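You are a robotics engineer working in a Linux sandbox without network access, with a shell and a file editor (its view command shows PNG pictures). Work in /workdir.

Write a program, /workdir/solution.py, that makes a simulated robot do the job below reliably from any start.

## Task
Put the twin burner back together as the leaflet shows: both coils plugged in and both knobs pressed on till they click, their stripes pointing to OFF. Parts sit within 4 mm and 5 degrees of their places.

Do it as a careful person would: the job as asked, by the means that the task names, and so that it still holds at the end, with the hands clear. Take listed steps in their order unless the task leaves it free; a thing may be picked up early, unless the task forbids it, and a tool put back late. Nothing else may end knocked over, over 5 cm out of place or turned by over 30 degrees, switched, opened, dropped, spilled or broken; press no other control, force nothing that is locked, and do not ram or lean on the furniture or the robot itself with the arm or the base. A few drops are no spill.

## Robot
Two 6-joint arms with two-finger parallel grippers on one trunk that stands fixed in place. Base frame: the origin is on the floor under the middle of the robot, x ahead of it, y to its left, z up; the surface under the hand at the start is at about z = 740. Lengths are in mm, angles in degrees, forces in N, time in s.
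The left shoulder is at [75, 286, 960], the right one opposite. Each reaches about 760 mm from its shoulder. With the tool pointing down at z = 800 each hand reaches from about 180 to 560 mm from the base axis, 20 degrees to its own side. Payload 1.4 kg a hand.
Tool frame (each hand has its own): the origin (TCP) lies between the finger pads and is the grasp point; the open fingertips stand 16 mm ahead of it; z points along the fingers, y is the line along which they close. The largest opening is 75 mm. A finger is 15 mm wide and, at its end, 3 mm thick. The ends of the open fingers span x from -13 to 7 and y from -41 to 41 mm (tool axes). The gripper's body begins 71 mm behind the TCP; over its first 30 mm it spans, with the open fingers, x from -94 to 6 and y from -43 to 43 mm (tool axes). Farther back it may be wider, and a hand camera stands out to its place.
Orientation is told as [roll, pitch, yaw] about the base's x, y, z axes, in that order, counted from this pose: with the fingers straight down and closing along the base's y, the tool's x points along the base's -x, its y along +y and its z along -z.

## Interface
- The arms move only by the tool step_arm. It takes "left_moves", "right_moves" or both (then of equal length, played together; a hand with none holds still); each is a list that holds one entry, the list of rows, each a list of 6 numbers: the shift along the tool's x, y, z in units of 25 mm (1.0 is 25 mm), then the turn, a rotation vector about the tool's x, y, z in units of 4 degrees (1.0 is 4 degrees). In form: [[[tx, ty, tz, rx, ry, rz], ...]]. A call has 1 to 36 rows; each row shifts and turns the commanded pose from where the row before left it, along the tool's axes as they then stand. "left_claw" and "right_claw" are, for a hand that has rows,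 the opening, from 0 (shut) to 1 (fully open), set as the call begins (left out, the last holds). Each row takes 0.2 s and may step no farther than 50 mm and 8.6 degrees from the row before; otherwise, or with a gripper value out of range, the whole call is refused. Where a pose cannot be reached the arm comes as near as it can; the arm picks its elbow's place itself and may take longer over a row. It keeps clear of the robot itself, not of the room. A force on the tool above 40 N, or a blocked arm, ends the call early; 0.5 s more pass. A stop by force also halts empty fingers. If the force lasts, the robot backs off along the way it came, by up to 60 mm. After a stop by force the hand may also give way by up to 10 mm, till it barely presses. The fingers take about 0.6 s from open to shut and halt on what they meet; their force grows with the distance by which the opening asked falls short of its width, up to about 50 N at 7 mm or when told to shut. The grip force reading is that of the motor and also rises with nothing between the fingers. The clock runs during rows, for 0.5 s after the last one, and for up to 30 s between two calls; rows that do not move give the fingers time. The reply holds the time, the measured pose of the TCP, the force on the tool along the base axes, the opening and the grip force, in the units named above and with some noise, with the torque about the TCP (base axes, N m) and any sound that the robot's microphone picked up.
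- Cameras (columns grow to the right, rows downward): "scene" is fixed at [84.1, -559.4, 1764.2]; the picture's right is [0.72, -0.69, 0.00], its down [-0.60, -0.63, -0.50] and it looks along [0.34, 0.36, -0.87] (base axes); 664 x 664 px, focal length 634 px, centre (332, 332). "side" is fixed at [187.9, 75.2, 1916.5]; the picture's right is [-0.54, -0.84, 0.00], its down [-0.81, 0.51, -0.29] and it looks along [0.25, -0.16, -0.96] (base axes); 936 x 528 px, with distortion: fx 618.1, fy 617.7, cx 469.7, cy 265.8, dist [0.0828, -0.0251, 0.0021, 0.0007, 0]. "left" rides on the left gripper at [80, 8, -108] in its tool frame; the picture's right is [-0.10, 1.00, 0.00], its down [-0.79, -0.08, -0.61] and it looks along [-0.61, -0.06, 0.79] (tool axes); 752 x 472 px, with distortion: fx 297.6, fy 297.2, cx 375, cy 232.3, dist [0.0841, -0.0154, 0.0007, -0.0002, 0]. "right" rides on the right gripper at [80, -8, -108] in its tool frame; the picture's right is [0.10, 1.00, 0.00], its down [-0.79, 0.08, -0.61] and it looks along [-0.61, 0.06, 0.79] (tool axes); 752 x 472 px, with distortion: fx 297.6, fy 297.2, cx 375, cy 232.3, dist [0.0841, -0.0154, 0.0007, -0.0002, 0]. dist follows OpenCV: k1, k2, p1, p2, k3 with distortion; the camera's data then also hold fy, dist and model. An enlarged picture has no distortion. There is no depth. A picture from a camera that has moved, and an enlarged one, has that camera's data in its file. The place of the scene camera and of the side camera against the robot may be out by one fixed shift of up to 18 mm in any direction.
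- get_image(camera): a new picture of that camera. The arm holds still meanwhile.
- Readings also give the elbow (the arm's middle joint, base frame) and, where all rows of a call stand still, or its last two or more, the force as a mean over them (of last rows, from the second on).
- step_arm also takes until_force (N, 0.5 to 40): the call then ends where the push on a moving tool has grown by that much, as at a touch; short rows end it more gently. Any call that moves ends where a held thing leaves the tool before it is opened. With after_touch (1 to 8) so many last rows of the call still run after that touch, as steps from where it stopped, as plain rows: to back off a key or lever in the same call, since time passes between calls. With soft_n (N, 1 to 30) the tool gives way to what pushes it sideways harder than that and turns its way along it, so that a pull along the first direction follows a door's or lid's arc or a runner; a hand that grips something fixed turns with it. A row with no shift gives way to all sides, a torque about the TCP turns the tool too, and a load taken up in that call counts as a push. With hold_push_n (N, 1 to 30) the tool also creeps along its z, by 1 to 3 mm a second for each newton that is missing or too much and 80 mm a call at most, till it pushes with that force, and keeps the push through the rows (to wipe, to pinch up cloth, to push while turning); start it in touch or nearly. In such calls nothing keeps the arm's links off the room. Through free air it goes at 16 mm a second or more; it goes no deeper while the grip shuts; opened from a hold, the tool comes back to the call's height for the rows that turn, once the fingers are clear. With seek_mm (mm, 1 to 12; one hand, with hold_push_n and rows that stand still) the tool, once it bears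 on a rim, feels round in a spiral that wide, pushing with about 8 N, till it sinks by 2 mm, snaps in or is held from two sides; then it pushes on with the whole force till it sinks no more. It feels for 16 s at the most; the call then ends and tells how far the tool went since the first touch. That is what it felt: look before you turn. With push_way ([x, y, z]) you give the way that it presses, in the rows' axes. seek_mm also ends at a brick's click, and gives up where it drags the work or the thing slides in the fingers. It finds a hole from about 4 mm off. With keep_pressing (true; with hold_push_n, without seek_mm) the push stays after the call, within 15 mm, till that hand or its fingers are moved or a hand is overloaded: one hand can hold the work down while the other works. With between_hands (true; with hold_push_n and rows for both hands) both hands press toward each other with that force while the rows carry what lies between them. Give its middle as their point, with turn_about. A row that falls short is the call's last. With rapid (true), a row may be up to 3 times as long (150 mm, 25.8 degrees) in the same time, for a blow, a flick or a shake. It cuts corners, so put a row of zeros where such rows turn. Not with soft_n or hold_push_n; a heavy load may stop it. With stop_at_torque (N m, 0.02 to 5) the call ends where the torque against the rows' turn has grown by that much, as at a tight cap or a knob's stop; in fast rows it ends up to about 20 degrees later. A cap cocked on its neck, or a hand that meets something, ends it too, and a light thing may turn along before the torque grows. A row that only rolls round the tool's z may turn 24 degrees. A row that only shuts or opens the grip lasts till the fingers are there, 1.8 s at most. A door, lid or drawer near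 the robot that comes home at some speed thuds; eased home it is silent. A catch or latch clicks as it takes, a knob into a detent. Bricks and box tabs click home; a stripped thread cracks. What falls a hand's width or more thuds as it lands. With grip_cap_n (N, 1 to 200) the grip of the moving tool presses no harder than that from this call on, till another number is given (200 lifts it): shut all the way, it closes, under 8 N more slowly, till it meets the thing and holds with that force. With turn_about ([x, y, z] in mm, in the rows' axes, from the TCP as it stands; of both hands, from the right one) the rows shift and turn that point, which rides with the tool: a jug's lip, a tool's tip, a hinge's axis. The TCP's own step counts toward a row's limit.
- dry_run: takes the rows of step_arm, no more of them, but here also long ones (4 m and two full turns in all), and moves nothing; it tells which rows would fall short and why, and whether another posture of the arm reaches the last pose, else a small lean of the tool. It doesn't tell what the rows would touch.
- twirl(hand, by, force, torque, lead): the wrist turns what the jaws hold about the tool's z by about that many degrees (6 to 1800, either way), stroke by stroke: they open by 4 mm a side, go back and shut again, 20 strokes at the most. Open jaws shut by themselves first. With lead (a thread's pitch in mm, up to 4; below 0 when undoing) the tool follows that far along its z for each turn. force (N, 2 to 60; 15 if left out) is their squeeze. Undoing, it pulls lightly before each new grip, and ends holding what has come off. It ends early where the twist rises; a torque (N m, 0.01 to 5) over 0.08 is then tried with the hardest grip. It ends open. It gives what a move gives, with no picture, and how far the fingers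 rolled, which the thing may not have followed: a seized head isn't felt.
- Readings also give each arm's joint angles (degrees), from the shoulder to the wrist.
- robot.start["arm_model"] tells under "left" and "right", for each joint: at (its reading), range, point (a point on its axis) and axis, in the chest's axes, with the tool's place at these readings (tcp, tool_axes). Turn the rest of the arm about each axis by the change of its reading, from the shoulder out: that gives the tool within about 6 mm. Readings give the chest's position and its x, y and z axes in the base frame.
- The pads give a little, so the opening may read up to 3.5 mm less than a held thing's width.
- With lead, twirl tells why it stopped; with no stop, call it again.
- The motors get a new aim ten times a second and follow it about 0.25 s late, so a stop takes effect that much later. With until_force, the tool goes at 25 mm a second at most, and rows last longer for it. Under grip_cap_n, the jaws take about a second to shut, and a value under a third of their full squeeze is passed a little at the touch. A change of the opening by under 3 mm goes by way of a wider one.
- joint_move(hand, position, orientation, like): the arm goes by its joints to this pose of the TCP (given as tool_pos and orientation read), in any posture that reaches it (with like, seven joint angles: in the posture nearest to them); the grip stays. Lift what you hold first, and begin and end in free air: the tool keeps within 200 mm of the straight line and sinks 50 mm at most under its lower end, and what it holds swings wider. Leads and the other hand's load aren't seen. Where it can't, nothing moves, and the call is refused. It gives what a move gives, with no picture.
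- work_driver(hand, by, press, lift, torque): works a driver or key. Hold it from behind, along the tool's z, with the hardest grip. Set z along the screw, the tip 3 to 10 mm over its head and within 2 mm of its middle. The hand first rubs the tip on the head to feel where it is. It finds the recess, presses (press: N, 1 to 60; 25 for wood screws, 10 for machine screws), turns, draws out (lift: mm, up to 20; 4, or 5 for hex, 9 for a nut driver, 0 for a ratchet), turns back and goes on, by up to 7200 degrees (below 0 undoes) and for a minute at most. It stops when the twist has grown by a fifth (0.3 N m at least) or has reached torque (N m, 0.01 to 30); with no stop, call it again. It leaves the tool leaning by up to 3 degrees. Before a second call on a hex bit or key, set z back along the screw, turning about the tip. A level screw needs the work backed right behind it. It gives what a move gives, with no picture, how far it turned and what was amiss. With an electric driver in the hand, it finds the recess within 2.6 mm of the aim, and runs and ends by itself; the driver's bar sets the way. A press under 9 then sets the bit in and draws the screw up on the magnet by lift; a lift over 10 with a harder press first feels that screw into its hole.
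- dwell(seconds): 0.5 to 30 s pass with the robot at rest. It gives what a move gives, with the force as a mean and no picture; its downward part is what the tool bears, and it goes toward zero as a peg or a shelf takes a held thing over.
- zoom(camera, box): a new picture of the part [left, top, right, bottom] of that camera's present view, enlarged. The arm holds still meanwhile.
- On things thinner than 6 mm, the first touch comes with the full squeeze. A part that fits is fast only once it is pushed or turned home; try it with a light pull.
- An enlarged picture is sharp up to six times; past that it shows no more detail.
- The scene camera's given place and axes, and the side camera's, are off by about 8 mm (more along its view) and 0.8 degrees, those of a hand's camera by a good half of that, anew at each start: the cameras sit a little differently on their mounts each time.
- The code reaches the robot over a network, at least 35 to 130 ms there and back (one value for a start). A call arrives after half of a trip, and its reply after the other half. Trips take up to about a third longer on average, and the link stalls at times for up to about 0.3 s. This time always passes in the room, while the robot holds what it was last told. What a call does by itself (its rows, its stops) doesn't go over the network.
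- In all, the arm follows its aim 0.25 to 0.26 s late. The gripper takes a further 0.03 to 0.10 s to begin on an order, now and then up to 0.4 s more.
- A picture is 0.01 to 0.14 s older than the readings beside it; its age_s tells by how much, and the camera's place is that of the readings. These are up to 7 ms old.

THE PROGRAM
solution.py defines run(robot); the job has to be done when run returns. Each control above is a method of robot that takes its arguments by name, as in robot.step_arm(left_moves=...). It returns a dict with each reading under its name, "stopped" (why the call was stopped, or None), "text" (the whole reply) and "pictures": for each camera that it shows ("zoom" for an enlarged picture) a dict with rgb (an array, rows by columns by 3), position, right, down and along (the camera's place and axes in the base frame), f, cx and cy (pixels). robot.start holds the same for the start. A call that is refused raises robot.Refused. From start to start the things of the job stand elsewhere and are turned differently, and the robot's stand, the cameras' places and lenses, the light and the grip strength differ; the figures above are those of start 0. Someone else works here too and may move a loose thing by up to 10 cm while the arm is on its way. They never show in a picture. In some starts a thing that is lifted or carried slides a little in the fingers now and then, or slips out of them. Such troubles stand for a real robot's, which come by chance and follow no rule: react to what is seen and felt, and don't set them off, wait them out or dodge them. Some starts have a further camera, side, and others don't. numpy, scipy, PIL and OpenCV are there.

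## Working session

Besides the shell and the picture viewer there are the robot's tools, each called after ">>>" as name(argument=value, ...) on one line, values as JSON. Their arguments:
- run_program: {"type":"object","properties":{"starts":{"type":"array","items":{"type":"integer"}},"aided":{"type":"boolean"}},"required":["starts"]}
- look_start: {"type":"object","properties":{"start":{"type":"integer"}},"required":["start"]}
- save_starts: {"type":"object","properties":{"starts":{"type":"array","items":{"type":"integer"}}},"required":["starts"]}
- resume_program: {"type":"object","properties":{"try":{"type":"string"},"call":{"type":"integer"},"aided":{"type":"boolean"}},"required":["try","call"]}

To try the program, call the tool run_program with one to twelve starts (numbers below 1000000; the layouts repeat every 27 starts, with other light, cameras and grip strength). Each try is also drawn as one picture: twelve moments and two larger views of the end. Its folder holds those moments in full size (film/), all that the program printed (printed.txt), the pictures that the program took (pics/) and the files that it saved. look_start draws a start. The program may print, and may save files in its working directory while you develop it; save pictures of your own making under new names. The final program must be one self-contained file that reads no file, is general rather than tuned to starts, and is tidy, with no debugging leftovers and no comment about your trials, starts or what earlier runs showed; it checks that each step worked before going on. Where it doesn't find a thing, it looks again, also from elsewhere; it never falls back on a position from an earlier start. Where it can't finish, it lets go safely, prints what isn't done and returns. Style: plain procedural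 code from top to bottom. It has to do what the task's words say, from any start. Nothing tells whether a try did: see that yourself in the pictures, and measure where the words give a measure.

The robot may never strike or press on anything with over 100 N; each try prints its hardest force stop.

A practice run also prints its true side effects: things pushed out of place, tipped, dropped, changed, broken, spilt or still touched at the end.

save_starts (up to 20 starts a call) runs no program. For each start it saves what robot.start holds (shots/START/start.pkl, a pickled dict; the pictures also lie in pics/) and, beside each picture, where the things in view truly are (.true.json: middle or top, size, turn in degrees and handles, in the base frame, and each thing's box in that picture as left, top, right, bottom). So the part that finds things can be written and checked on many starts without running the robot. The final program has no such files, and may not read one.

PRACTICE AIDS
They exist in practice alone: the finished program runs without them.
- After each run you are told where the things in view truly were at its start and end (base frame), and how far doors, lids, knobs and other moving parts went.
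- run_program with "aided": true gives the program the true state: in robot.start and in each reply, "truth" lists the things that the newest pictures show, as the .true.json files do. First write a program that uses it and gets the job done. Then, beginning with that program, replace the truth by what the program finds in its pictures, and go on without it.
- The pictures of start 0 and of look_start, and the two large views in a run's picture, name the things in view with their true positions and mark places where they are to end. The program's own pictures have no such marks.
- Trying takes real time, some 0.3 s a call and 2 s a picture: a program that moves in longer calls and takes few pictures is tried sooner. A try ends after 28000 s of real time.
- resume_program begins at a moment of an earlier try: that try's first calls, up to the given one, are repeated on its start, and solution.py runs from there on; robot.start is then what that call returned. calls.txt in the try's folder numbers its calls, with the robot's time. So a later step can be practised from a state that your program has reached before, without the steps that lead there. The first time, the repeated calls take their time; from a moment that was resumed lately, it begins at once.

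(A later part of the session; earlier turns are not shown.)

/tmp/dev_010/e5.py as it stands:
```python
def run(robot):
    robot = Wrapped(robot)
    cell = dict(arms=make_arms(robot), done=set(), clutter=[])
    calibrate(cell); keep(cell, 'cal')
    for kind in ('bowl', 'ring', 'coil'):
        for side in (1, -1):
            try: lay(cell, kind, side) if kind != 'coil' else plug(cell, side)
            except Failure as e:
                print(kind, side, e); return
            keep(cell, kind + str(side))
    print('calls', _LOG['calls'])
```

```bash
cd /workdir; cat dev/p4_find.py dev/p5_hand.py
```

```text
# ---------------------------------------------------------------- finding the parts

RADIUS = dict(bowl=78.0, ring=86.0, coil=100.0, knob=17.0)
HEIGHT = dict(bowl=23.0, ring=8.0, coil=15.0, knob=22.0)
LYING = dict(bowl=(15, 15, 6, 3, 3, 0.01), ring=(15, 15, 6, 3, 3, 0.01), coil=(15, 15, 5, 2, 2, 10), knob=(10, 10, 6, 12, 12, 20))
LOOKOUTS = dict(bowl=[(290, 380), (540, 380), (580, 90), (330, 120)], ring=[(540, 380), (290, 380), (580, 90), (330, 120)],
                coil=[(580, 110), (540, 380), (330, 120), (290, 380)], knob=[(600, 20), (540, 330), (330, 330), (330, 120), (560, 150)])


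def surround(kind, pose, margin):
    return apply(pose, drum((RADIUS[kind] + margin, 0), (RADIUS[kind] + margin, HEIGHT[kind])))


def base_solids():
    return [brick((BASE['near'], BASE['far']), (-BASE['end'], BASE['end']), (TABLE - DECK, 0))] + [
        brick((BASE['block_x'], BASE['far']), side * BASE['well_y'] + np.array([-1, 1]) * BASE['block_w'], (0, BASE['block_h'])) for side in (1, -1)]


def round_spots(view, kind, middle, half, level=BOARD):
    """Places on a patch of the table that look like a bowl, a ring or a coil."""
    height = dict(bowl=BOWL['rim_z'], ring=RING['h'], coil=COIL['z'])[kind]
    circles = dict(bowl=[(BOWL['r'], 1)], ring=[(RING['top_r'], 1), (RING['inner'], -1)], coil=[(66, 1), (36, -1), (COIL['hub_r'], 1)])[kind]
    plan = from_above(view, np.r_[middle, level + height], half, 2.5)
    rough = lambda _: np.vstack([circle([0, 0, 0], radius, sign, VIVID, 48) for radius, sign in circles])
    found = snap(rough, plan, [frame(p=np.r_[middle, level + height])], max(half), 3, 2.0 if kind == 'coil' else 1.3, apart=20)
    return [T[:3, 3] - height * UP for score, T in found if score > dict(bowl=0.2, ring=0.2, coil=0.12)[kind]]


def dark_spots(view, middle, half, level=BOARD):
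    """Places of dark patches of about a knob's size on coloured ground."""
    plan = from_above(view, np.r_[middle, level + 4], half, 2.0)
    bright, _, vivid = shades(plan['rgb'])
    around = cv2.morphologyEx(bright, cv2.MORPH_CLOSE, cv2.getStructuringElement(cv2.MORPH_ELLIPSE, (27, 27)))
    dark = ((bright < 0.62 * around) & (bright < 120) & (plan['free'] > 0)).astype(np.uint8)
    dark = cv2.morphologyEx(cv2.morphologyEx(dark, cv2.MORPH_CLOSE, np.ones((3, 3), np.uint8)), cv2.MORPH_OPEN, np.ones((4, 4), np.uint8))
    count, labels, stats, _ = cv2.connectedComponentsWithStats(dark)
    spots = []
    for k in np.flatnonzero((stats[:, 4] > 100) & (stats[:, 4] < 900) & (stats[:, 2:4].max(1) < 50)):
        P = np.array(middle) - 2.0 * (np.argwhere(labels == k) - np.array(dark.shape) / 2)
        away = np.linalg.norm(P - view['pose'][:2, 3], axis=1)
        place = np.r_[P[away < away.min() + 34].mean(0), level]
        ground = sample(vivid, project(plan, place + 4 * UP + 30 * rays(24))[:, None])
        if np.percentile(ground, 70) > 40:
            spots.append((np.percentile(bright[labels == k] / (around[labels == k] + 1), 30), place))
    return [place for _, place in sorted(spots, key=lambda pair: pair[0])]


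def measure(view, kind, guess, spread, shade=VIVID, span=0, variants=None):
    """Fits a part near a guessed pose; with a span, it first slides the guess or its variants by up to so many mm."""
    model = lambda eye: EDGES[kind](eye, shade)
    pixels = view['f'][0] / np.linalg.norm(guess[:3, 3] - view['pose'][:3, 3])
    starts = [guess]
    if span:
        maps = slope_maps(view['rgb'], view['free'], np.clip((0.6 if kind == 'knob' else 1.0) * pixels, 1, 5))
        tried = [snap(model, view, [T], span, maps=maps)[0] for T in variants or starts]
        starts = [T for _, T in sorted(tried, key=lambda pair: -pair[0])[:3]]
    reaches = np.clip(np.array([3, 2, 1, 0.5]) * pixels, [5, 4, 3, 2], [30, 16, 8, 4])
    return max((fit(model, [view], T, spread, reaches, UP * HEIGHT[kind] / 2) for T in starts), key=lambda found: found['share'])


def is_good(found, kind):
    return found['share'] > dict(bowl=0.52, ring=0.44, coil=0.5, knob=0.62)[kind] and found['count'] > 45


def table_view(cell, view):
    """The view without the burner and what has been put on it."""
    return without(view, cell['base'], base_solids() + [surround(kind, pose, -10 * (kind == 'coil')) for (kind, _), pose in cell['done'].items()])


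def on_burner(pose):
    return pose[2, 3] > BOARD + 22


def look_at_part(cell, arm, kind, pose, margin):
    """A close view of a loose part, and the kind of edge by which it stands out from its ground."""
    view = look_closely(arm, surround(kind, pose, margin))
    return (view, ANY) if on_burner(pose) else (table_view(cell, view), VIVID)


def identify(cell, arm, kind, place):
    """Looks closely at a place; gives the pose of the part that lies there, or None."""
    guess = frame(p=place)
    view, shade = look_at_part(cell, arm, kind, guess, 18)
    ray = (place - view['pose'][:3, 3]) / (view['pose'][2, 3] - place[2])
    if kind in ('bowl', 'ring'):
        variants = [shifted(guess, ray * lower) for lower in (-8, 0, 8, 16)]
    else:
        variants = [frame(spin(yaw), place) for yaw in range(0, 360, 8 if kind == 'coil' else 15)]
    found = measure(view, kind, guess, LYING[kind], shade, 16, variants)
    return found['pose'] if is_good(found, kind) else None


def parts_in_view(cell, arm, kind):
    """Yields the loose parts of a kind that this hand sees, the nearest first."""
    view = table_view(cell, look(arm))
    patch = (470, 0), (340, 700)
    spots = dark_spots(view, *patch) if kind == 'knob' else round_spots(view, kind, *patch)
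    cell['clutter'] = dark_spots(view, *patch)
    for place in sorted(spots[:4], key=lambda place: distance(arm, place)):
        pose = identify(cell, arm, kind, place)
        if pose is not None:
            yield pose


def search(cell, first, kind):
    """Yields loose parts of a kind, looking from one place after the other with one hand, then the other."""
    if cell['last put'] is not None:
        arm, place = cell['last put']
        cell['last put'] = None
        q = viewpoint(arm, place, 260)
        if q is not None:
            take_turn(cell, arm)
            travel(arm, q, opening=0, still=3)
            yield from filter(lambda pose: pose is not None, [identify(cell, arm, kind, place)])
    for x, y in LOOKOUTS[kind]:
        for arm in sorted(cell['arms'], key=lambda arm: arm is not first):
            q = viewpoint(arm, [x, y * arm['side'] + 0.7 * cell['base'][1, 3], BOARD], 350)
            if q is not None:
                take_turn(cell, arm)
                travel(arm, q, opening=0, still=3)
                yield from parts_in_view(cell, arm, kind)


# ---------------------------------------------------------------- picking up and putting down

CLEAR = DECK + 36      # whatever travels keeps above this height
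OPENING = dict(bowl=32, ring=36, coil=42, knob=34, skirt=52, pinch=50)
GRIPPED = dict(bowl=(8, 20), ring=(11, 20), coil=(21, 30), knob=(7, 16), skirt=(27, 38), pinch=(7, 36))


def take_turn(cell, arm):
    """Moves the other arm out of this one's way."""
    for other in cell['arms']:
        if other is not arm and np.linalg.norm(tool_pose(other)[:2, 3] - parking(other)[:2, 3]) > 40:
            travel(other, posture(other, parking(other)), still=0)


def travel(arm, q, hangs=20.0, **options):
    """Goes to a posture over everything on the table; hangs tells how far the fingers or their load reach under the TCP."""
    now, goal, floor = tool_pose(arm), tool_pose(arm, q), CLEAR + hangs
    arm['learnt'] *= 0.6
    if now[2, 3] < floor - 5:
        checked(glide(arm, raised(arm, now, floor), step=20, still=0))
    if not arm['aim_known']:
        reset_aim(arm)
    if goal[2, 3] < floor - 5:
        checked(swing(arm, solve(arm, raised(arm, goal, floor), q)[0], floor, **dict(options, still=0)))
        return checked(glide(arm, goal, step=16, **options))
    return checked(swing(arm, q, floor, **options))


def raised(arm, T, height):
    """The pose lifted to a height, and drawn in where the arm is stretched."""
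    inward = -unit(np.r_[T[:2, 3] - arm['points'][0, :2], 0])
    poses = [shifted(T, UP * (height - T[2, 3]) + inward * by) for by in (0, 5, 10, 20, 35, 50)]
    postures = (posture(arm, T, 2) for T in poses)
    return next((T for T, q in zip(poses, postures) if q is not None and q[2] > np.radians(40)), poses[-1])


def reachable(arm, T):
    q = posture(arm, T, 1)
    if q is None:
        raise Failure('a pose is out of reach')
    return q


def grip_pose(yaw, lean, place, pad, lowest):
    """The tool with the point pad (mm along the fingertips' edge) over the place and no part of them under lowest."""
    R = pointing(yaw, lean)
    T = frame(R, np.array(place) - R @ [pad, 0, 16])
    return shifted(T, UP * max(0, lowest - apply(T, [[4, 0, 16], [-9, 0, 16]])[:, 2].min()))


def grips(arm, pose, style):
    """Ways to hold a part, as pairs of a cost and a tool pose in the part's frame, the cheapest first."""
    ahead, options = wrap(bearing(arm, pose[:3, 3]) - yaw_of(pose)), []
    if style in ('bowl', 'ring'):
        radius, height = dict(bowl=(71.0, 18.5), ring=(76.5, 4.0 if on_burner(pose) else 1.0))[style]
        for angle, hand, lean in itertools.product(range(0, 360, 15), (90, -90), (0, 8, 16, 24)):
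            place = spin(angle) @ [radius, 0, height]
            options.append((lean + 0.08 * abs(wrap(angle + hand - ahead)), grip_pose(angle + hand, lean, place, -2.5, max(1, height - lean / 12))))
    elif style == 'coil':
        for yaw, lean in itertools.product((0, -10, 10, -20, 20, 60, -60, 50, -50, 120, -120, 180), range(16, 47, 3)):
            options.append((lean + 0.3 * abs(yaw), grip_pose(yaw, lean, [0, 0, 4], -4.5, 1)))
    elif style == 'knob':
        for lean in range(0, 21, 5):
            options.append((2 * lean, grip_pose(0, lean, [0, 0, 10], -2.5, 10)))
    elif style == 'skirt':
        for twist, lean in itertools.product((0, -15, 15, -30, 30, -60, 60, -90, 90), range(0, 58, 2)):
            options.append((lean + 0.1 * abs(twist), grip_pose(ahead + twist, lean, [0, 0, 1], -2.5 + lean / 9, 1)))
    else:
        for twist, lean, short in itertools.product((0, -10, 10), range(44, 62, 2), (0, 4, 8)):
            place = spin(ahead + twist) @ [-short, 0, 10]
            options.append((lean + 2 * short + 0.1 * abs(twist), grip_pose(ahead + twist, lean, place, -2.5, 11)))
    return sorted(options, key=lambda pair: pair[0])


def keeps_clear(cell, T):
    """Whether the hand and its camera stay off the burner, the table, the robot's platform and what stands beside the work."""
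    P = apply(T, np.vstack([brick((8, -90), (-60, 0, 60), (-58, -100)), brick((73, 99), (-22, 0, 22), (-104, -131)),
                            brick((8,), (-30, 30), (-30,)), brick((5, -95), (-50, 50), (-230,))]))
    x, y, z = apply(inverse(cell['base']), P).T
    over = (x > BASE['near'] - 10) & (x < BASE['far'] + 10) & (np.abs(y) < BASE['end'] + 10)
    floor = np.where(over, np.where((x < BASE['block_x'] - 10) | (np.abs(np.abs(y) - BASE['well_y']) < 34), 27, 6), BOARD - DECK + 4)
    platform = (P[:, 0] < 165) & (np.abs(P[:, 1]) < 450) & (P[:, 2] < 900)
    return bool(np.all((z > floor) & (np.abs(y) < 570) & ~platform))


def strain(cell, arm, T, above=30):
    """How awkward work at a tool pose is, as a stretched arm moves coarsely; infinite where it cannot be done."""
    q = posture(arm, T) if keeps_clear(cell, T) else None
    if q is None or posture(arm, shifted(T, above * UP), 2) is None:
        return np.inf
    return 1.2 * max(0, 54 - np.degrees(q[2]), np.degrees(q[2]) - 138)


def choose_grip(cell, kind, pose, style, seats, least=np.inf):
    """The easiest way to take a part from where it lies to one of the seats: an arm, a grip and that seat, or None."""
    best = None
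    for arm in sorted(cell['arms'], key=lambda arm: distance(arm, pose[:3, 3])):
        for cost, grip in grips(arm, pose, style):
            T = pose @ grip
            cost += max(0, distance(arm, pose[:3, 3]) - distance(arm['other'], pose[:3, 3])) / 10
            crowded = kind in ('bowl', 'ring') and any(np.linalg.norm(T[:2, 3] - spot[:2]) < 55 for spot in cell['clutter'])
            cost += np.inf if crowded or cost >= least else strain(cell, arm, T)
            for more, seat in seats(arm, grip) if cost < least else ():
                total = cost + more + (strain(cell, arm, seat @ grip, 45) if cost + more < least else 0)
                if total < least:
                    best, least = (arm, grip, seat), total
    return best


def refind(cell, arm, kind, pose, doubt, span=0):
    """Measures anew a loose part near the hand."""
    view, shade = look_at_part(cell, arm, kind, pose, 6 + span)
    spread = np.array(LYING[kind]) * doubt
    found = measure(view, kind, pose, spread, shade, span)
    if not is_good(found, kind) and not span:
        found = measure(view, kind, pose, 2 * spread, shade, 10)
    if not is_good(found, kind):
        raise Failure('the %s is not where it was seen' % kind)
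    return found['pose']


def pick(cell, arm, kind, pose, grip, style):
    """Closes in on a loose part, looking at it at each stage, and lifts it. Low parts are taken with the fingertips on the ground."""
    take_turn(cell, arm)
    travel(arm, reachable(arm, raised(arm, pose @ grip, (pose @ grip)[2, 3] + 45)), opening=OPENING[style])
    pose = refind(cell, arm, kind, pose, 1, 14)
    checked(glide(arm, shifted(pose @ grip, 14 * UP), step=8))
    pose = refind(cell, arm, kind, pose, 0.3)
    settle(arm, shifted(pose @ grip, 9 * UP), (0, 0, 14), (0.7, 0.7, 0.3, 0.3, 0.3, 0.3), 1.8, 2)
    if kind == 'bowl' or (kind != 'knob' and on_burner(pose)):
        checked(glide(arm, pose @ grip, step=4))
        settle(arm, pose @ grip, (0, 0, 14), (0.5, 0.5, 1, 0.3, 0.3, 0.3), 1.1, 3)
    else:
        for deeper in (2.5, 4):
            checked(glide(arm, shifted(pose @ grip, -deeper * UP), step=4, free=False))
            if gap(pose @ grip, tool_pose(arm))[2] < 0.5:
                break
    pose = refind(cell, arm, kind, pose, 0.2)
    say('pick off', kind, gap(pose @ grip, tool_pose(arm)), 'q', np.degrees(arm['q']))
    held = inverse(tool_pose(arm)) @ pose
    set_opening(arm, 0, 5)
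    if not GRIPPED[style][0] < arm['width'] < GRIPPED[style][1] + 6:
        raise Failure('the fingers missed the %s' % kind)
    arm.update(load=kind, held=held, origin=pose)
    checked(glide(arm, raised(arm, tool_pose(arm), tool_pose(arm)[2, 3] + (35 if kind == 'bowl' else 18)), step=5))
    measure_hold(arm, look_closely(arm, surround(kind, load_pose(arm), 8)), ANY if on_burner(pose) else VIVID, 2.5)


def load_pose(arm):
    return tool_pose(arm) @ arm['held']


def measure_hold(arm, view, shade, doubt=1.0):
    """Measures anew how the part sits in the fingers, where it may have slid or swung."""
    kind, held = arm['load'], arm['held']
    if arm['width'] < 4:
        raise Failure('the %s has slipped out of the fingers' % kind)
    spread = np.array([1.5, 1.5, 1.5, 2, 2, 0.01 if kind in ('bowl', 'ring') else 2]) * doubt
    found = measure(view, kind, view['tool'] @ held, spread, shade)
    if found['share'] < 0.72:
        swung = [view['tool'] @ nudged(held, [0, 0, 0, a, b, 0], 12 * UP) for a in range(-18, 19, 6) for b in (-16, -8, 0, 8, 16)]
        other = measure(view, kind, view['tool'] @ held, 2 * spread, shade, 10, swung)
        found = other if other['share'] > found['share'] + 0.06 else found
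    if is_good(found, kind):
        arm['held'] = inverse(view['tool']) @ found['pose']
    say('hold', kind, round(found['share'], 2), gap(held, arm['held']), 'w', arm['width'])


def track_base(cell, views):
    """Measures anew where the burner stands, as seen from this posture; looks farther round if it has moved."""
    wells = [side for side in (1, -1) if ('bowl', side) not in cell['done']]
    stems = [side for side in (1, -1) if ('knob', side) not in cell['done']]
    model, base = (lambda eye: base_edges(eye, wells, stems)), cell['base']
    found = fit(model, views, base, (2.5, 2.5, 1.5, 0.3, 0.3, 0.6), (8, 5, 3, 2))
    if found['share'] < 0.55:
        guesses = [nudged(base, [0, 0, 0, 0, 0, yaw], base[:3, 3]) for yaw in (-3, -1.5, 0, 1.5, 3)]
        start = snap(model, from_above(views[0], base[:3, 3], (170, 240), 1.0), guesses, 20)[0][1]
        other = fit(model, views, start, (4, 4, 2, 0.4, 0.4, 1.5), (8, 5, 3, 2))
        found = other if other['share'] > found['share'] + 0.1 else found
    if found['share'] < 0.45 or found['count'] < 20:
        say('base not seen', found['share'], found['count'])
        return False
    cell['base'] = found['pose']
    return True


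def hull_of(kind):
    coil = [drum((70, 7), (70, 15)), brick((96, COIL['tip']), (-14, 14), (5.5, 9))] + coil_solids()
    return dict(bowl=[drum((45, 0), (78, 20), (78, 23))], ring=[], coil=coil, knob=knob_solids())[kind]


def hanging(arm):
    """How far the held part reaches under the TCP; a bowl may yet swing down."""
    solid = np.vstack(hull_of(arm['load']) or [drum((RING['r'], 0))])
    return tool_pose(arm)[2, 3] - apply(load_pose(arm), solid)[:, 2].min() + (12 if arm['load'] == 'bowl' else 0)


def let_go(arm, opening, rise=35):
    set_opening(arm, opening, 4)
    arm['load'] = None
    checked(glide(arm, raised(arm, tool_pose(arm), tool_pose(arm)[2, 3] + rise), step=8, still=1))


def bare_spot(view, place):
    """The nearest place with even colour all round it, off a board's edge and off other things."""
    for offset in sorted(itertools.product(range(-45, 46, 15), range(-45, 46, 15), [0]), key=np.linalg.norm):
        u = project(view, place + offset + np.vstack([radius * rays(16) for radius in (6, 16, 26, 36)]))
        free = is_free(view, u)
        if free.mean() > 0.7:
            rgb = sample(view['rgb'], u[free][:, None])[:, 0] + 5
            if np.ptp(rgb / rgb.sum(1, keepdims=True), axis=0).max() < 0.07:
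                return place + offset
    return place


def set_down(cell, arm, pose):
    """Puts the held part down on the table."""
    goal = pose @ inverse(arm['held'])
    travel(arm, reachable(arm, raised(arm, goal, goal[2, 3] + 70)), hangs=hanging(arm))
    if arm['load'] == 'knob':
        view = look(arm)
        spot = frame(pose[:3, :3], bare_spot(without(view, load_pose(arm), hull_of('knob'), 3), pose[:3, 3]))
        say('spot', spot[:3, 3] - pose[:3, 3])
        pose = spot if strain(cell, arm, spot @ inverse(arm['held'])) < np.inf else pose
        goal = pose @ inverse(arm['held'])
    checked(glide(arm, shifted(goal, 10 * UP), step=8))
    settle(arm, shifted(goal, 7 * UP), arm['held'][:3, 3], (0.2, 0.2, 0.5, 0.6, 0.6, 0.1), 1.5, 2)
    checked(glide(arm, shifted(goal, 0.5 * UP), step=3, free=False))
    cell['last put'] = arm, pose[:3, 3]
    let_go(arm, arm['width'] + 14)
```

```bash
cd /workdir; cat dev/p6_job.py dev/d0_log.py dev/x0.py dev/e5.py dev/mk.sh
```

```text
# ---------------------------------------------------------------- the job

SEAT_HEIGHT = dict(bowl=-19.5, ring=0.3, coil=8.9, knob=1.0)
AHEAD = np.array([1.0, 0.0, 0.0])


def seat_of(cell, kind, side):
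    """Where a part belongs, in the burner's frame."""
    x, y = (BASE['stem_x'], side * BASE['stem_y']) if kind == 'knob' else (0, side * BASE['well_y'])
    if kind == 'ring':
        x, y = cell['done']['bowl', side][:2, 3]
    return frame(p=[x, y, SEAT_HEIGHT[kind]])


def seats_for(cell, kind, side):
    """The poses in which a part may end, with their costs, for an arm and a grip. Round parts may be turned."""
    seat = cell['base'] @ seat_of(cell, kind, side)
    if kind in ('coil', 'knob'):
        return lambda arm, grip: [(0, seat)]
    yaws = (-15, -40, 10, -65, 35, -90)
    return lambda arm, grip: [(k, seat @ frame(spin(arm['side'] * yaw - 180 - yaw_of(grip)))) for k, yaw in enumerate(yaws)]


def rests_for(cell):
    """Poses on the table, where a bowl or a ring lay before, from which a knob is easy to take by its fin."""
    return lambda arm, grip: [(0.3 * abs(twist) + abs(distance(arm, place) - 350) / 10, frame(spin(bearing(arm, place) + twist), place))
                              for place in cell['vacant'] for twist in sorted(range(-180, 180, 20), key=abs)]


def bring_nearer(cell, pose):
    """Moves a knob to where it can be taken by its fin, stripe ahead. Tells whether it could be reached."""
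    for style, most in (('skirt', 95), ('pinch', np.inf), ('skirt', np.inf)):
        choice = choose_grip(cell, 'knob', pose, style, rests_for(cell), most)
        if choice is not None:
            arm, grip, rest = choice
            pick(cell, arm, 'knob', pose, grip, style)
            set_down(cell, arm, rest)
            return True
    return False


def fetch(cell, kind, side):
    """Finds a loose part and picks it up so that it can go to its seat. Gives the arm and the seat."""
    for _ in range(3):
        for pose in search(cell, cell['arms'][side < 0], kind):
            choice = choose_grip(cell, kind, pose, kind, seats_for(cell, kind, side), 40 if kind == 'knob' else np.inf)
            if choice is not None:
                arm, grip, seat = choice
                pick(cell, arm, kind, pose, grip, kind)
                return arm, inverse(cell['base']) @ seat
            if kind == 'knob' and bring_nearer(cell, pose):
                break
        else:
            break
    raise Failure('no %s was found within reach' % kind)


def tool_goal(cell, arm, seat, offset):
    return cell['base'] @ shifted(seat, offset) @ inverse(arm['held'])


def off_seat(cell, arm, seat):
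    return gap(seat, inverse(cell['base']) @ load_pose(arm))


def line_up(cell, arm, region=None):
    """Measures anew where the held part and the burner are, with a closer look at a region of the burner."""
    kind = arm['load']
    views = [look(arm)] + ([] if region is None else [look_closely(arm, apply(cell['base'], region))])
    measure_hold(arm, views[-1 if kind == 'knob' else 0], ANY)
    if kind == 'coil' and region is not None:
        found = fit(lambda eye: coil_edges(eye, ANY), views, load_pose(arm), (1, 1, 1, 1, 1, 1), (6, 4, 3, 2), 10 * UP)
        if is_good(found, kind):
            arm['held'] = inverse(tool_pose(arm)) @ found['pose']
    return track_base(cell, [without(view, load_pose(arm), hull_of(kind), 0.7) for view in views])


def bring(cell, arm, seat, stops):
    """Brings the held part towards its seat by way of these offsets, looking at each."""
    for stage, offset in enumerate(stops):
        goal = tool_goal(cell, arm, seat, offset)
        if stage == 0:
            travel(arm, reachable(arm, goal), hangs=hanging(arm))
        else:
            checked(glide(arm, goal, step=6))
        if not line_up(cell, arm) and stage == 0:
            cell['base lost'] = True
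            raise Failure('the burner is not where it was seen')


def push_home(cell, arm, seat, way):
    """Pushes the held part along a way to its seat, harder and harder, till it snaps in or plainly sticks."""
    to_go, extra = [], np.zeros(6)
    while len(to_go) < 16 and not arm['snapped']:
        to_go.append(-off_seat(cell, arm, seat)[:3] @ way)
        say('push', off_seat(cell, arm, seat), 'trail', np.degrees(arm['aim'] - arm['q']), np.array(arm['reply'].get(arm['hand'] + '_mean force', 0)))
        if len(to_go) > 4 and to_go[-5] - to_go[-1] < 1.2 and to_go[-1] > 7:
            break
        q = solve(arm, tool_goal(cell, arm, seat, way * (4 - to_go[-1])), arm['q'])[0]
        lead, firm = leads(arm, q), np.clip((q - arm['q']) / np.radians(0.15), -1, 1)
        if aim_at(arm, q + lead.mean(0) + firm * (lead[1] - lead[0]) / 2 + extra)['stopped']:
            break
        extra += 0.7 * (q - arm['q'])
    say('pushed', arm['load'], off_seat(cell, arm, seat), arm['snapped'], len(to_go))
    relax(arm)


def fasten(cell, arm, seat, way, stops, point, weight, region):
    """Lines a point of the held part up at each stop and pushes the part home; tries again a little aside if it sticks."""
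    arm['snapped'] = False
    for aside in ((0, 0), (0, 0), (1.2, 0.6), (-1.2, 0.6), (0, -1.0)):
        aside = [0, aside[0], aside[1]] if way[0] else [aside[1], aside[0], 0]
        for offset, within in stops:
            goal = lambda: tool_goal(cell, arm, seat, np.add(offset, aside))
            checked(glide(arm, goal(), step=3))
            for _ in range(3):
                settle(arm, goal(), apply(arm['held'], point), weight, within, 5)
                line_up(cell, arm, region)
                say('off', off_seat(cell, arm, seat), 'miss', miss_of(arm, goal(), apply(arm['held'], point), weight))
                if np.linalg.norm(miss_of(arm, goal(), apply(arm['held'], point), weight)) < 2 * within:
                    break
        push_home(cell, arm, seat, way)
        if not arm['snapped']:
            glide(arm, tool_goal(cell, arm, seat, -18 * way), step=3, free=False)
            relax(arm)
        if arm['snapped'] or off_seat(cell, arm, seat)[:3] @ way > -3:
            return
    raise Failure('the %s did not snap in' % arm['load'])


def inspect(cell, arm, kind, seat):
    """Where a part that has been let go of sits, in the burner's frame; None if it is not seen near its seat."""
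    view = look(arm)
    track_base(cell, [without(view, cell['base'] @ seat, hull_of(kind), 1)])
    if kind == 'knob':
        view = look_closely(arm, surround(kind, cell['base'] @ seat, 10))
    spread = np.array([3, 3, 2, 2, 2, 0.01 if kind in ('bowl', 'ring') else 4])
    found = measure(view, kind, cell['base'] @ seat, spread, ANY)
    if not is_good(found, kind):
        found = measure(view, kind, cell['base'] @ seat, 3 * spread, ANY, 20)
    say('inspect', kind, round(found['share'], 2), gap(seat, inverse(cell['base']) @ found['pose']))
    return inverse(cell['base']) @ found['pose'] if is_good(found, kind) else None


def sits_well(seat, pose):
    off = np.full(6, np.inf) if pose is None else gap(seat, pose)
    return np.linalg.norm(off[:2]) < 3.2 and abs(off[2]) < 3.5 and np.linalg.norm(off[3:]) < 3.5


def lay(cell, kind, side):
    """Sets a bowl into its well or a ring over its bowl."""
    arm, seat = fetch(cell, kind, side)
    if not on_burner(arm['origin']):
        cell['vacant'].append(np.r_[arm['origin'][:2, 3], BOARD] + dict(bowl=45, ring=-45)[kind] * AHEAD)
    bring(cell, arm, seat, [UP * dict(bowl=50, ring=32)[kind], UP * dict(bowl=22, ring=14)[kind]])
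    opening = arm['width'] + 12
    tips = apply(seat @ inverse(arm['held']), brick((4, -9), (opening / 2 + 3, -opening / 2 - 3), (16,)))
    drop = max(1.0, dict(bowl=2.0, ring=4.0)[kind] - tips[:, 2].min())
    for above in (7, 4)[:1 + (kind == 'ring')]:
        if above == 4:
            line_up(cell, arm)
        settle(arm, tool_goal(cell, arm, seat, (drop + above) * UP), arm['held'][:3, 3], (1, 1, 0.3, 1, 1, 0.1), 1.0, 3)
    checked(glide(arm, tool_goal(cell, arm, seat, drop * UP), step=3, free=False))
    say('lay', kind, off_seat(cell, arm, seat), 'drop', drop)
    let_go(arm, opening)
    pose = inspect(cell, arm, kind, seat)
    if not sits_well(seat, pose):
        cell['last put'] = arm, (cell['base'] @ (seat if pose is None else pose))[:3, 3]
        raise Failure('the %s does not sit right' % kind)
    cell['done'][kind, side] = pose


def plug(cell, kind, side):
    """Slides a coil's prongs into its block, with its legs on the ring."""
    arm, seat = fetch(cell, kind, side)
    bring(cell, arm, seat, [[-20, 0, 32], [-20, 0, 14]])
    fasten(cell, arm, seat, AHEAD, [([-19, 0, 7], 1.6), ([-17, 0, 2.5], 1.0), ([-15.5, 0, 0.3], 0.7)], [COIL['tip'], 0, COIL['lead_z']],
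           (0.3, 1, 0.9, 0.4, 0.8, 0.5), brick((70, 125), side * BASE['well_y'] + np.array([-35, 35]), (0, 25)))
    cell['done'][kind, side] = seat
    let_go(arm, 40)
    inspect(cell, arm, kind, seat)


def press_on(cell, kind, side):
    """Presses a knob onto its stem, with its stripe towards OFF."""
    arm, seat = fetch(cell, kind, side)
    bring(cell, arm, seat, [60 * UP])
    fasten(cell, arm, seat, -UP, [(47 * UP, 1.5), (16 * UP, 0.7)], [0, 0, 0],
           (1, 1, 0.25, 0.5, 0.5, 0.5), apply(seat, brick((-25, 25), (-45, 45), (0, 70))))
    cell['done'][kind, side] = seat
    let_go(arm, 30)
    inspect(cell, arm, kind, seat)


def find_base_again(cell):
    for arm in cell['arms']:
        take_turn(cell, arm)
        travel(arm, viewpoint(arm, cell['base'][:3, 3], 330), opening=0, still=3)
        view = look(arm)
        wells = [side for side in (1, -1) if ('bowl', side) not in cell['done']]
        model, base = (lambda eye: base_edges(eye, wells)), cell['base']
        guesses = [nudged(base, [0, 0, 0, 0, 0, yaw], base[:3, 3]) for yaw in range(-30, 31, 3)]
        starts = snap(model, from_above(view, base[:3, 3], (260, 330)), guesses, 120, 4)
        found = max((fit(model, [view], T, (15, 15, 2, 0.5, 0.5, 4), (12, 8, 5, 3, 2)) for _, T in starts), key=lambda found: found['share'])
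        if found['share'] > 0.6:
            cell['base'], cell['base lost'] = found['pose'], False
            return


def recover(cell):
    """After a step that failed: puts back what a hand holds, and draws the hands off."""
    for arm in cell['arms']:
        if arm['load'] and arm['width'] > 4:
            set_down(cell, arm, arm['origin'])
        elif arm['load']:
            arm['load'], cell['last put'] = None, (arm, arm['origin'][:3, 3])
        elif tool_pose(arm)[2, 3] < CLEAR:
            let_go(arm, max(arm['width'], 40))
    if cell['base lost']:
        find_base_again(cell)


def achieve(cell, step, kind, side):
    """Tries a step up to five times. Gives what went wrong last, or None once it has worked."""
    trouble = None
    for _ in range(5):
        try:
            if trouble:
                recover(cell)
            if (kind, side) not in cell['done']:
                step(cell, kind, side)
            return None
        except (Failure, cell['robot'].Refused) as failure:
            trouble = str(failure)
            say('FAIL', kind, side, trouble); print(kind, side, trouble[:90], _LOG['calls'])
    return trouble


# ---- dev logging
import pickle as _pk, time as _time
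_LOG = dict(f=None, views=0, truth=None, t=0, calls=0)
def note(tag, **d):
    if _LOG['f'] is None: _LOG['f'] = open('log.pkl', 'wb')
    _pk.dump((tag, dict(d, t=_LOG['t'], call=_LOG['calls'])), _LOG['f']); _LOG['f'].flush()
class Wrapped:
    def __init__(s, robot):
        s._r = robot; s.start = robot.start; s.Refused = robot.Refused; _LOG['truth'] = robot.start.get('truth')
        note('start', start={k: v for k, v in robot.start.items() if k != 'pictures'})
    def __getattr__(s, name):
        def call(**kw):
            r = getattr(s._r, name)(**kw); _LOG['calls'] += 1
            _LOG['t'] = r.get('t', _LOG['t']); _LOG['truth'] = r.get('truth') or _LOG['truth']
            note('call', name=name, kw=kw, reply={k: v for k, v in r.items() if k != 'pictures'})
            return r
        return call
_make_view, _fit, _play = make_view, fit, play
def make_view(arm, picture):
    v = _make_view(arm, picture); _LOG['views'] += 1; v['id'] = _LOG['views']
    note('view', view={k: x for k, x in v.items() if k not in ('rgb', 'free')}, png=cv2.imencode('.png', picture['rgb'])[1], width=arm['width'], hand=arm['hand'], truth=_LOG['truth'])
    return v
def fit(model, views, guess, spread, *a, **k):
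    r = _fit(model, views, guess, spread, *a, **k); U = []
    for v in views:
        if 'id' in v:
            E = model(apply(inverse(r['pose']), v['pose'][:3, 3])); u, n = edge_pixels(v, r['pose'], E); ok = is_free(v, u)
            U.append((v['id'], u.astype(np.float32), np.where(ok, np.abs(edge_candidates(v, u, n, E[:, 9], 3)[0]).min(1) < 1.05, 2).astype(np.int8)))
    import sys
    note('fit', by=sys._getframe(1).f_code.co_name, result=r, guess=guess, spread=spread, U=U)
    return r
def play(arm, path, *a, **k):
    q0 = arm['q']; r = _play(arm, path, *a, **k)
    import sys
    note('play', by=sys._getframe(1).f_code.co_name, hand=arm['hand'], q0=q0, want=path[-1], q=arm['q'], aim=arm['aim'], lead=leads(arm, arm['q']), learnt=arm['learnt'].copy(), tool=tool_pose(arm), goal=tool_pose(arm, path[-1]))
    return r
def keep(cell, tag):
    note('state', name=tag, cell=dict(cell, **{'last put': None, 'robot': None}, arms=[{k: v for k, v in a.items() if k not in ('robot', 'other')} for a in cell['arms']]))
def say(*a):
    note('msg', text=' '.join(str(np.round(x, 1)) if isinstance(x, (float, np.ndarray)) else str(x) for x in a))
def truth_of(name):
    return sorted([t for t in _LOG['truth'] if t['name'] == name], key=lambda t: -t['centre'][1])
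np.set_printoptions(precision=2, suppress=True, linewidth=200)
def go(cell):
    for kind, step in (('bowl', lay), ('ring', lay), ('coil', plug), ('knob', press_on)):
        for side in (1, -1):
            if achieve(cell, step, kind, side):
                print('NOT DONE', kind, side); return
            keep(cell, kind + str(side))
    for arm in cell['arms']: travel(arm, posture(arm, parking(arm)))
    print('DONE')
def run(robot):
    robot = Wrapped(robot)
    cell = {'robot': robot, 'arms': make_arms(robot), 'done': {}, 'clutter': [], 'vacant': [], 'last put': None, 'base lost': False}
    calibrate(cell); keep(cell, 'cal')
    go(cell)
#!/bin/bash
cd /workdir/dev; cat p[0-9]_*.py "$@" > ../solution.py; ./py -m py_compile ../solution.py; rm -rf ../__pycache__
```

>>> run_program(starts=[0,1,9,2,3,5], aided=true)

```text
start 0: the program ran to its end; ended at 547 s after 382 calls; force stops 0; side effects: none; picture: runs/014_start0/film.png
truly, at the start (base frame, mm): twin burner base middle [357.0, -40.0, 775.0], turned -90.0 degrees; drip bowl middle [255.0, 327.0, 759.0], turned 157.0 degrees; trim ring middle [550.0, 320.0, 752.0], turned -114.0 degrees; drip bowl middle [266.0, -470.0, 759.0], turned -107.0 degrees; trim ring middle [577.0, -479.0, 750.0], turned 78.0 degrees; heating coil middle [596.0, 87.0, 755.0], turned -90.0 degrees; heat knob middle [556.0, -43.0, 759.0], turned -2.0 degrees; heating coil middle [596.0, -167.0, 755.0], turned -90.0 degrees; heat knob middle [645.0, -40.0, 759.0], turned -55.0 degrees; green cutting board middle [420.0, -405.0, 744.0], turned -89.0 degrees; red cutting board middle [420.0, 313.0, 744.0], turned -90.0 degrees; grater crank middle [506.0, -645.0, 752.0], turned 162.0 degrees;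 yellow cutting board middle [600.0, -40.0, 744.0], turned -90.0 degrees
truly, at the end (base frame, mm): twin burner base middle [357.0, -40.0, 775.0], turned -90.0 degrees; drip bowl middle [357.0, 61.0, 789.0], turned 127.0 degrees; trim ring middle [362.0, 58.0, 804.0], turned -114.0 degrees; drip bowl middle [357.0, -139.0, 789.0], turned -47.0 degrees; trim ring middle [369.0, -121.0, 805.0], turned -173.0 degrees; heating coil middle [372.0, 59.0, 815.0], turned -90.0 degrees; heat knob middle [268.0, -9.0, 810.0], turned -89.0 degrees; heating coil middle [369.0, -139.0, 815.0], turned -91.0 degrees; heat knob middle [268.0, -71.0, 810.0], turned -89.0 degrees; green cutting board middle [421.0, -405.0, 744.0], turned -89.0 degrees; red cutting board middle [420.0, 312.0, 744.0], turned -90.0 degrees; grater crank middle [506.0, -645.0, 752.0], turned 162.0 degrees; grater housing middle [620.0, -660.0, 816.0], turned -90.0 degrees
DONE

start 1: the program ran to its end; ended at 1200 s after 839 calls; force stops 0; side effects: none; picture: runs/014_start1/film.png
truly, at the start (base frame, mm): twin burner base middle [364.0, -96.0, 775.0], turned -92.0 degrees; drip bowl middle [337.0, 263.0, 759.0], turned -13.0 degrees; trim ring middle [567.0, 333.0, 752.0], turned 78.0 degrees; drip bowl middle [319.0, -479.0, 759.0], turned 59.0 degrees; trim ring middle [650.0, -504.0, 751.0], turned 8.0 degrees; heating coil middle [646.0, 37.0, 755.0], turned -90.0 degrees; heat knob middle [490.0, -432.0, 759.0], turned -58.0 degrees; heating coil middle [646.0, -217.0, 755.0], turned -90.0 degrees; heat knob middle [728.0, -72.0, 759.0], turned 110.0 degrees; green cutting board middle [478.0, -454.0, 744.0], turned -95.0 degrees; red cutting board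 middle [470.0, 273.0, 744.0], turned -88.0 degrees; yellow cutting board middle [650.0, -90.0, 744.0], turned -90.0 degrees
truly, at the end (base frame, mm): twin burner base middle [364.0, -96.0, 775.0], turned -92.0 degrees; drip bowl middle [368.0, 4.0, 789.0], turned -14.0 degrees; trim ring middle [369.0, 4.0, 802.0], turned 96.0 degrees; drip bowl middle [360.0, -197.0, 789.0], turned 100.0 degrees; trim ring middle [361.0, -197.0, 802.0], turned -16.0 degrees; heating coil middle [382.0, 3.0, 814.0], turned -92.0 degrees; heat knob middle [276.0, -62.0, 810.0], turned -91.0 degrees; heating coil middle [376.0, -197.0, 814.0], turned -92.0 degrees; heat knob middle [782.0, -42.0, 751.0], turned -148.0 degrees; red cutting board middle [470.0, 273.0, 744.0], turned -88.0 degrees; green cutting board middle [475.0, -451.0, 744.0], turned -94.0 degrees; yellow cutting board middle [650.0, -90.0, 744.0], turned -90.0 degrees; grater crank middle [556.0, -695.0, 752.0], turned 162.0 degrees
coil 1 the coil did not snap in 442
knob 1 the fingers missed the knob 566
knob -1 no knob was found within reach 655
knob -1 no knob was found within reach 701
knob -1 no knob was found within reach 746
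knob -1 no knob was found within reach 794
knob -1 no knob was found within reach 839
NOT DONE knob -1

start 9: the program ran to its end; ended at 522 s after 347 calls; force stops 4, the hardest at 40 N; side effects: none; picture: runs/014_start9/film.png
truly, at the start (base frame, mm): twin burner base middle [357.0, 10.0, 775.0], turned -90.0 degrees; drip bowl middle [300.0, 347.0, 759.0], turned -66.0 degrees; trim ring middle [543.0, 369.0, 752.0], turned -56.0 degrees; drip bowl middle [302.0, -396.0, 759.0], turned 68.0 degrees; trim ring middle [519.0, -429.0, 752.0], turned -175.0 degrees; heating coil middle [596.0, 137.0, 755.0], turned -90.0 degrees; heat knob middle [603.0, 22.0, 759.0], turned -153.0 degrees; heating coil middle [596.0, -117.0, 755.0], turned -90.0 degrees; heat knob middle [688.0, 7.0, 759.0], turned -93.0 degrees; red cutting board middle [427.0, 356.0, 744.0], turned -91.0 degrees; green cutting board middle [412.0, -351.0, 744.0], turned -97.0 degrees; yellow cutting board middle [600.0, 10.0, 744.0], turned -90.0 degrees
truly, at the end (base frame, mm): twin burner base middle [357.0, 10.0, 775.0], turned -90.0 degrees; drip bowl middle [357.0, 111.0, 789.0], turned -97.0 degrees; trim ring middle [356.0, 112.0, 802.0], turned -41.0 degrees; drip bowl middle [357.0, -91.0, 789.0], turned 111.0 degrees; trim ring middle [359.0, -90.0, 804.0], turned -166.0 degrees; heating coil middle [372.0, 110.0, 814.0], turned -90.0 degrees; heat knob middle [268.0, 41.0, 810.0], turned -89.0 degrees; heating coil middle [372.0, -90.0, 815.0], turned -90.0 degrees; heat knob middle [725.0, 9.0, 751.0], turned 86.0 degrees; yellow cutting board middle [603.0, 10.0, 744.0], turned -90.0 degrees; twin burner leaflet middle [839.0, -37.0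, 873.0], turned -93.0 degrees; red cutting board middle [427.0, 356.0, 744.0], turned -91.0 degrees; green cutting board middle [412.0, -351.0, 744.0], turned -97.0 degrees
knob -1 a move was cut short: stopped in row 4 (right hand): the force on the tool passed its limi 290
knob -1 a move was cut short: stopped in row 5 (right hand): the force on the tool passed its limi 304
knob -1 a move was cut short: stopped in row 8 (right hand): the force on the tool passed its limi 318
knob -1 a move was cut short: stopped in row 6 (right hand): the force on the tool passed its limi 332
knob -1 the fingers missed the knob 347
NOT DONE knob -1

start 2: the program ran to its end; ended at 762 s after 509 calls; force stops 0; side effects: none; picture: runs/014_start2/film.png
truly, at the start (base frame, mm): twin burner base middle [357.0, 10.0, 775.0], turned -90.0 degrees; drip bowl middle [250.0, 419.0, 759.0], turned 158.0 degrees; trim ring middle [501.0, 447.0, 752.0], turned 155.0 degrees; drip bowl middle [271.0, -387.0, 759.0], turned -113.0 degrees; trim ring middle [555.0, -429.0, 751.0], turned -110.0 degrees; heating coil middle [596.0, 137.0, 755.0], turned -90.0 degrees; heat knob middle [565.0, 29.0, 759.0], turned 41.0 degrees; heating coil middle [596.0, -117.0, 755.0], turned -90.0 degrees; heat knob middle [671.0, 34.0, 759.0], turned -5.0 degrees; green cutting board middle [425.0, -344.0, 744.0], turned -95.0 degrees; red cutting board middle [399.0, 349.0, 744.0], turned -90.0 degrees; yellow cutting board middle [600.0, 10.0, 744.0], turned -90.0 degrees
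truly, at the end (base frame, mm): twin burner base middle [357.0, 10.0, 775.0], turned -90.0 degrees; drip bowl middle [356.0, 111.0, 789.0], turned 97.0 degrees; trim ring middle [357.0, 111.0, 802.0], turned 140.0 degrees; drip bowl middle [357.0, -89.0, 789.0], turned -68.0 degrees; trim ring middle [357.0, -90.0, 802.0], turned -125.0 degrees; heating coil middle [372.0, 110.0, 814.0], turned -90.0 degrees; heat knob middle [268.0, 41.0, 810.0], turned -91.0 degrees; heating coil middle [372.0, -90.0, 814.0], turned -90.0 degrees; heat knob middle [268.0, -21.0, 810.0], turned -91.0 degrees; red cutting board middle [400.0, 349.0, 744.0], turned -90.0 degrees; green cutting board middle [425.0, -344.0, 744.0], turned -95.0 degrees; grater crank middle [506.0, -595.0, 752.0], turned 162.0 degrees; grater housing middle [620.0, -610.0, 816.0], turned -90.0 degrees
knob -1 the knob is not where it was seen 314
knob -1 the knob is not where it was seen 354
knob -1 the knob is not where it was seen 393
knob -1 the knob is not where it was seen 433
DONE

start 3: the program ran to its end; ended at 520 s after 367 calls; force stops 0; side effects: none; picture: runs/014_start3/film.png
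truly, at the start (base frame, mm): twin burner base middle [357.0, 60.0, 775.0], turned -90.0 degrees; drip bowl middle [281.0, 498.0, 759.0], turned 118.0 degrees; trim ring middle [595.0, 414.0, 752.0], turned 73.0 degrees; drip bowl middle [256.0, -358.0, 759.0], turned -87.0 degrees; trim ring middle [520.0, -270.0, 752.0], turned 6.0 degrees; heating coil middle [596.0, 187.0, 755.0], turned -90.0 degrees; heat knob middle [545.0, 74.0, 759.0], turned 0.0 degrees; heating coil middle [596.0, -67.0, 755.0], turned -90.0 degrees; heat knob middle [598.0, 45.0, 759.0], turned 132.0 degrees; green cutting board middle [408.0, -281.0, 744.0], turned -92.0 degrees; grater crank middle [506.0, -545.0, 752.0], turned 162.0 degrees; grater housing middle [620.0, -560.0, 816.0], turned -90.0 degrees
truly, at the end (base frame, mm): twin burner base middle [357.0, 60.0, 775.0], turned -90.0 degrees; drip bowl middle [356.0, 160.0, 789.0], turned 63.0 degrees; trim ring middle [357.0, 162.0, 802.0], turned 107.0 degrees; drip bowl middle [357.0, -39.0, 789.0], turned -54.0 degrees; trim ring middle [358.0, -39.0, 802.0], turned 27.0 degrees; heating coil middle [372.0, 160.0, 814.0], turned -90.0 degrees; heat knob middle [268.0, 91.0, 810.0], turned -89.0 degrees; heating coil middle [372.0, -40.0, 814.0], turned -90.0 degrees; heat knob middle [268.0, 29.0, 810.0], turned -91.0 degrees; red cutting board middle [435.0, 423.0, 744.0], turned -96.0 degrees; green cutting board middle [408.0, -282.0, 744.0], turned -92.0 degrees; grater crank middle [506.0, -545.0, 752.0], turned 162.0 degrees; grater housing middle [620.0, -560.0, 816.0], turned -90.0 degrees
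ring -1 the ring has slipped out of the fingers 124
ring -1 a move was cut short: stopped in row 1 (right hand): the held thing left the tool; the com 125
DONE

start 5: the program ran to its end; ended at 994 s after 825 calls; force stops 0; side effects: none; picture: runs/014_start5/film.png
truly, at the start (base frame, mm): twin burner base middle [357.0, 60.0, 775.0], turned -90.0 degrees; drip bowl middle [282.0, 432.0, 759.0], turned 51.0 degrees; trim ring middle [602.0, 383.0, 752.0], turned -180.0 degrees; drip bowl middle [293.0, -271.0, 759.0], turned -122.0 degrees; trim ring middle [556.0, -360.0, 751.0], turned 142.0 degrees; heating coil middle [596.0, 187.0, 755.0], turned -90.0 degrees; heat knob middle [560.0, 69.0, 759.0], turned 66.0 degrees; heating coil middle [596.0, -67.0, 755.0], turned -90.0 degrees; heat knob middle [667.0, 74.0, 759.0], turned 13.0 degrees; red cutting board middle [423.0, 387.0, 744.0], turned -90.0 degrees; green cutting board middle [428.0, -275.0, 744.0], turned -92.0 degrees; yellow cutting board middle [600.0, 60.0, 744.0], turned -90.0 degrees
truly, at the end (base frame, mm): twin burner base middle [357.0, 60.0, 775.0], turned -90.0 degrees; drip bowl middle [357.0, 161.0, 789.0], turned 1.0 degrees; trim ring middle [357.0, 161.0, 802.0], turned 87.0 degrees; drip bowl middle [357.0, -39.0, 790.0], turned -110.0 degrees; trim ring middle [359.0, -42.0, 804.0], turned 124.0 degrees; heating coil middle [372.0, 160.0, 814.0], turned -90.0 degrees; heat knob middle [268.0, 91.0, 810.0], turned -89.0 degrees; heating coil middle [371.0, -38.0, 815.0], turned -91.0 degrees; heat knob middle [268.0, 29.0, 810.0], turned -90.0 degrees; red cutting board middle [425.0, 389.0, 744.0], turned -91.0 degrees; green cutting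 board middle [428.0, -275.0, 744.0], turned -92.0 degrees; grater crank middle [506.0, -545.0, 752.0], turned 162.0 degrees; grater housing middle [620.0, -560.0, 816.0], turned -90.0 degrees
coil -1 the coil did not snap in 488
coil -1 the coil is not where it was seen 503
DONE
```

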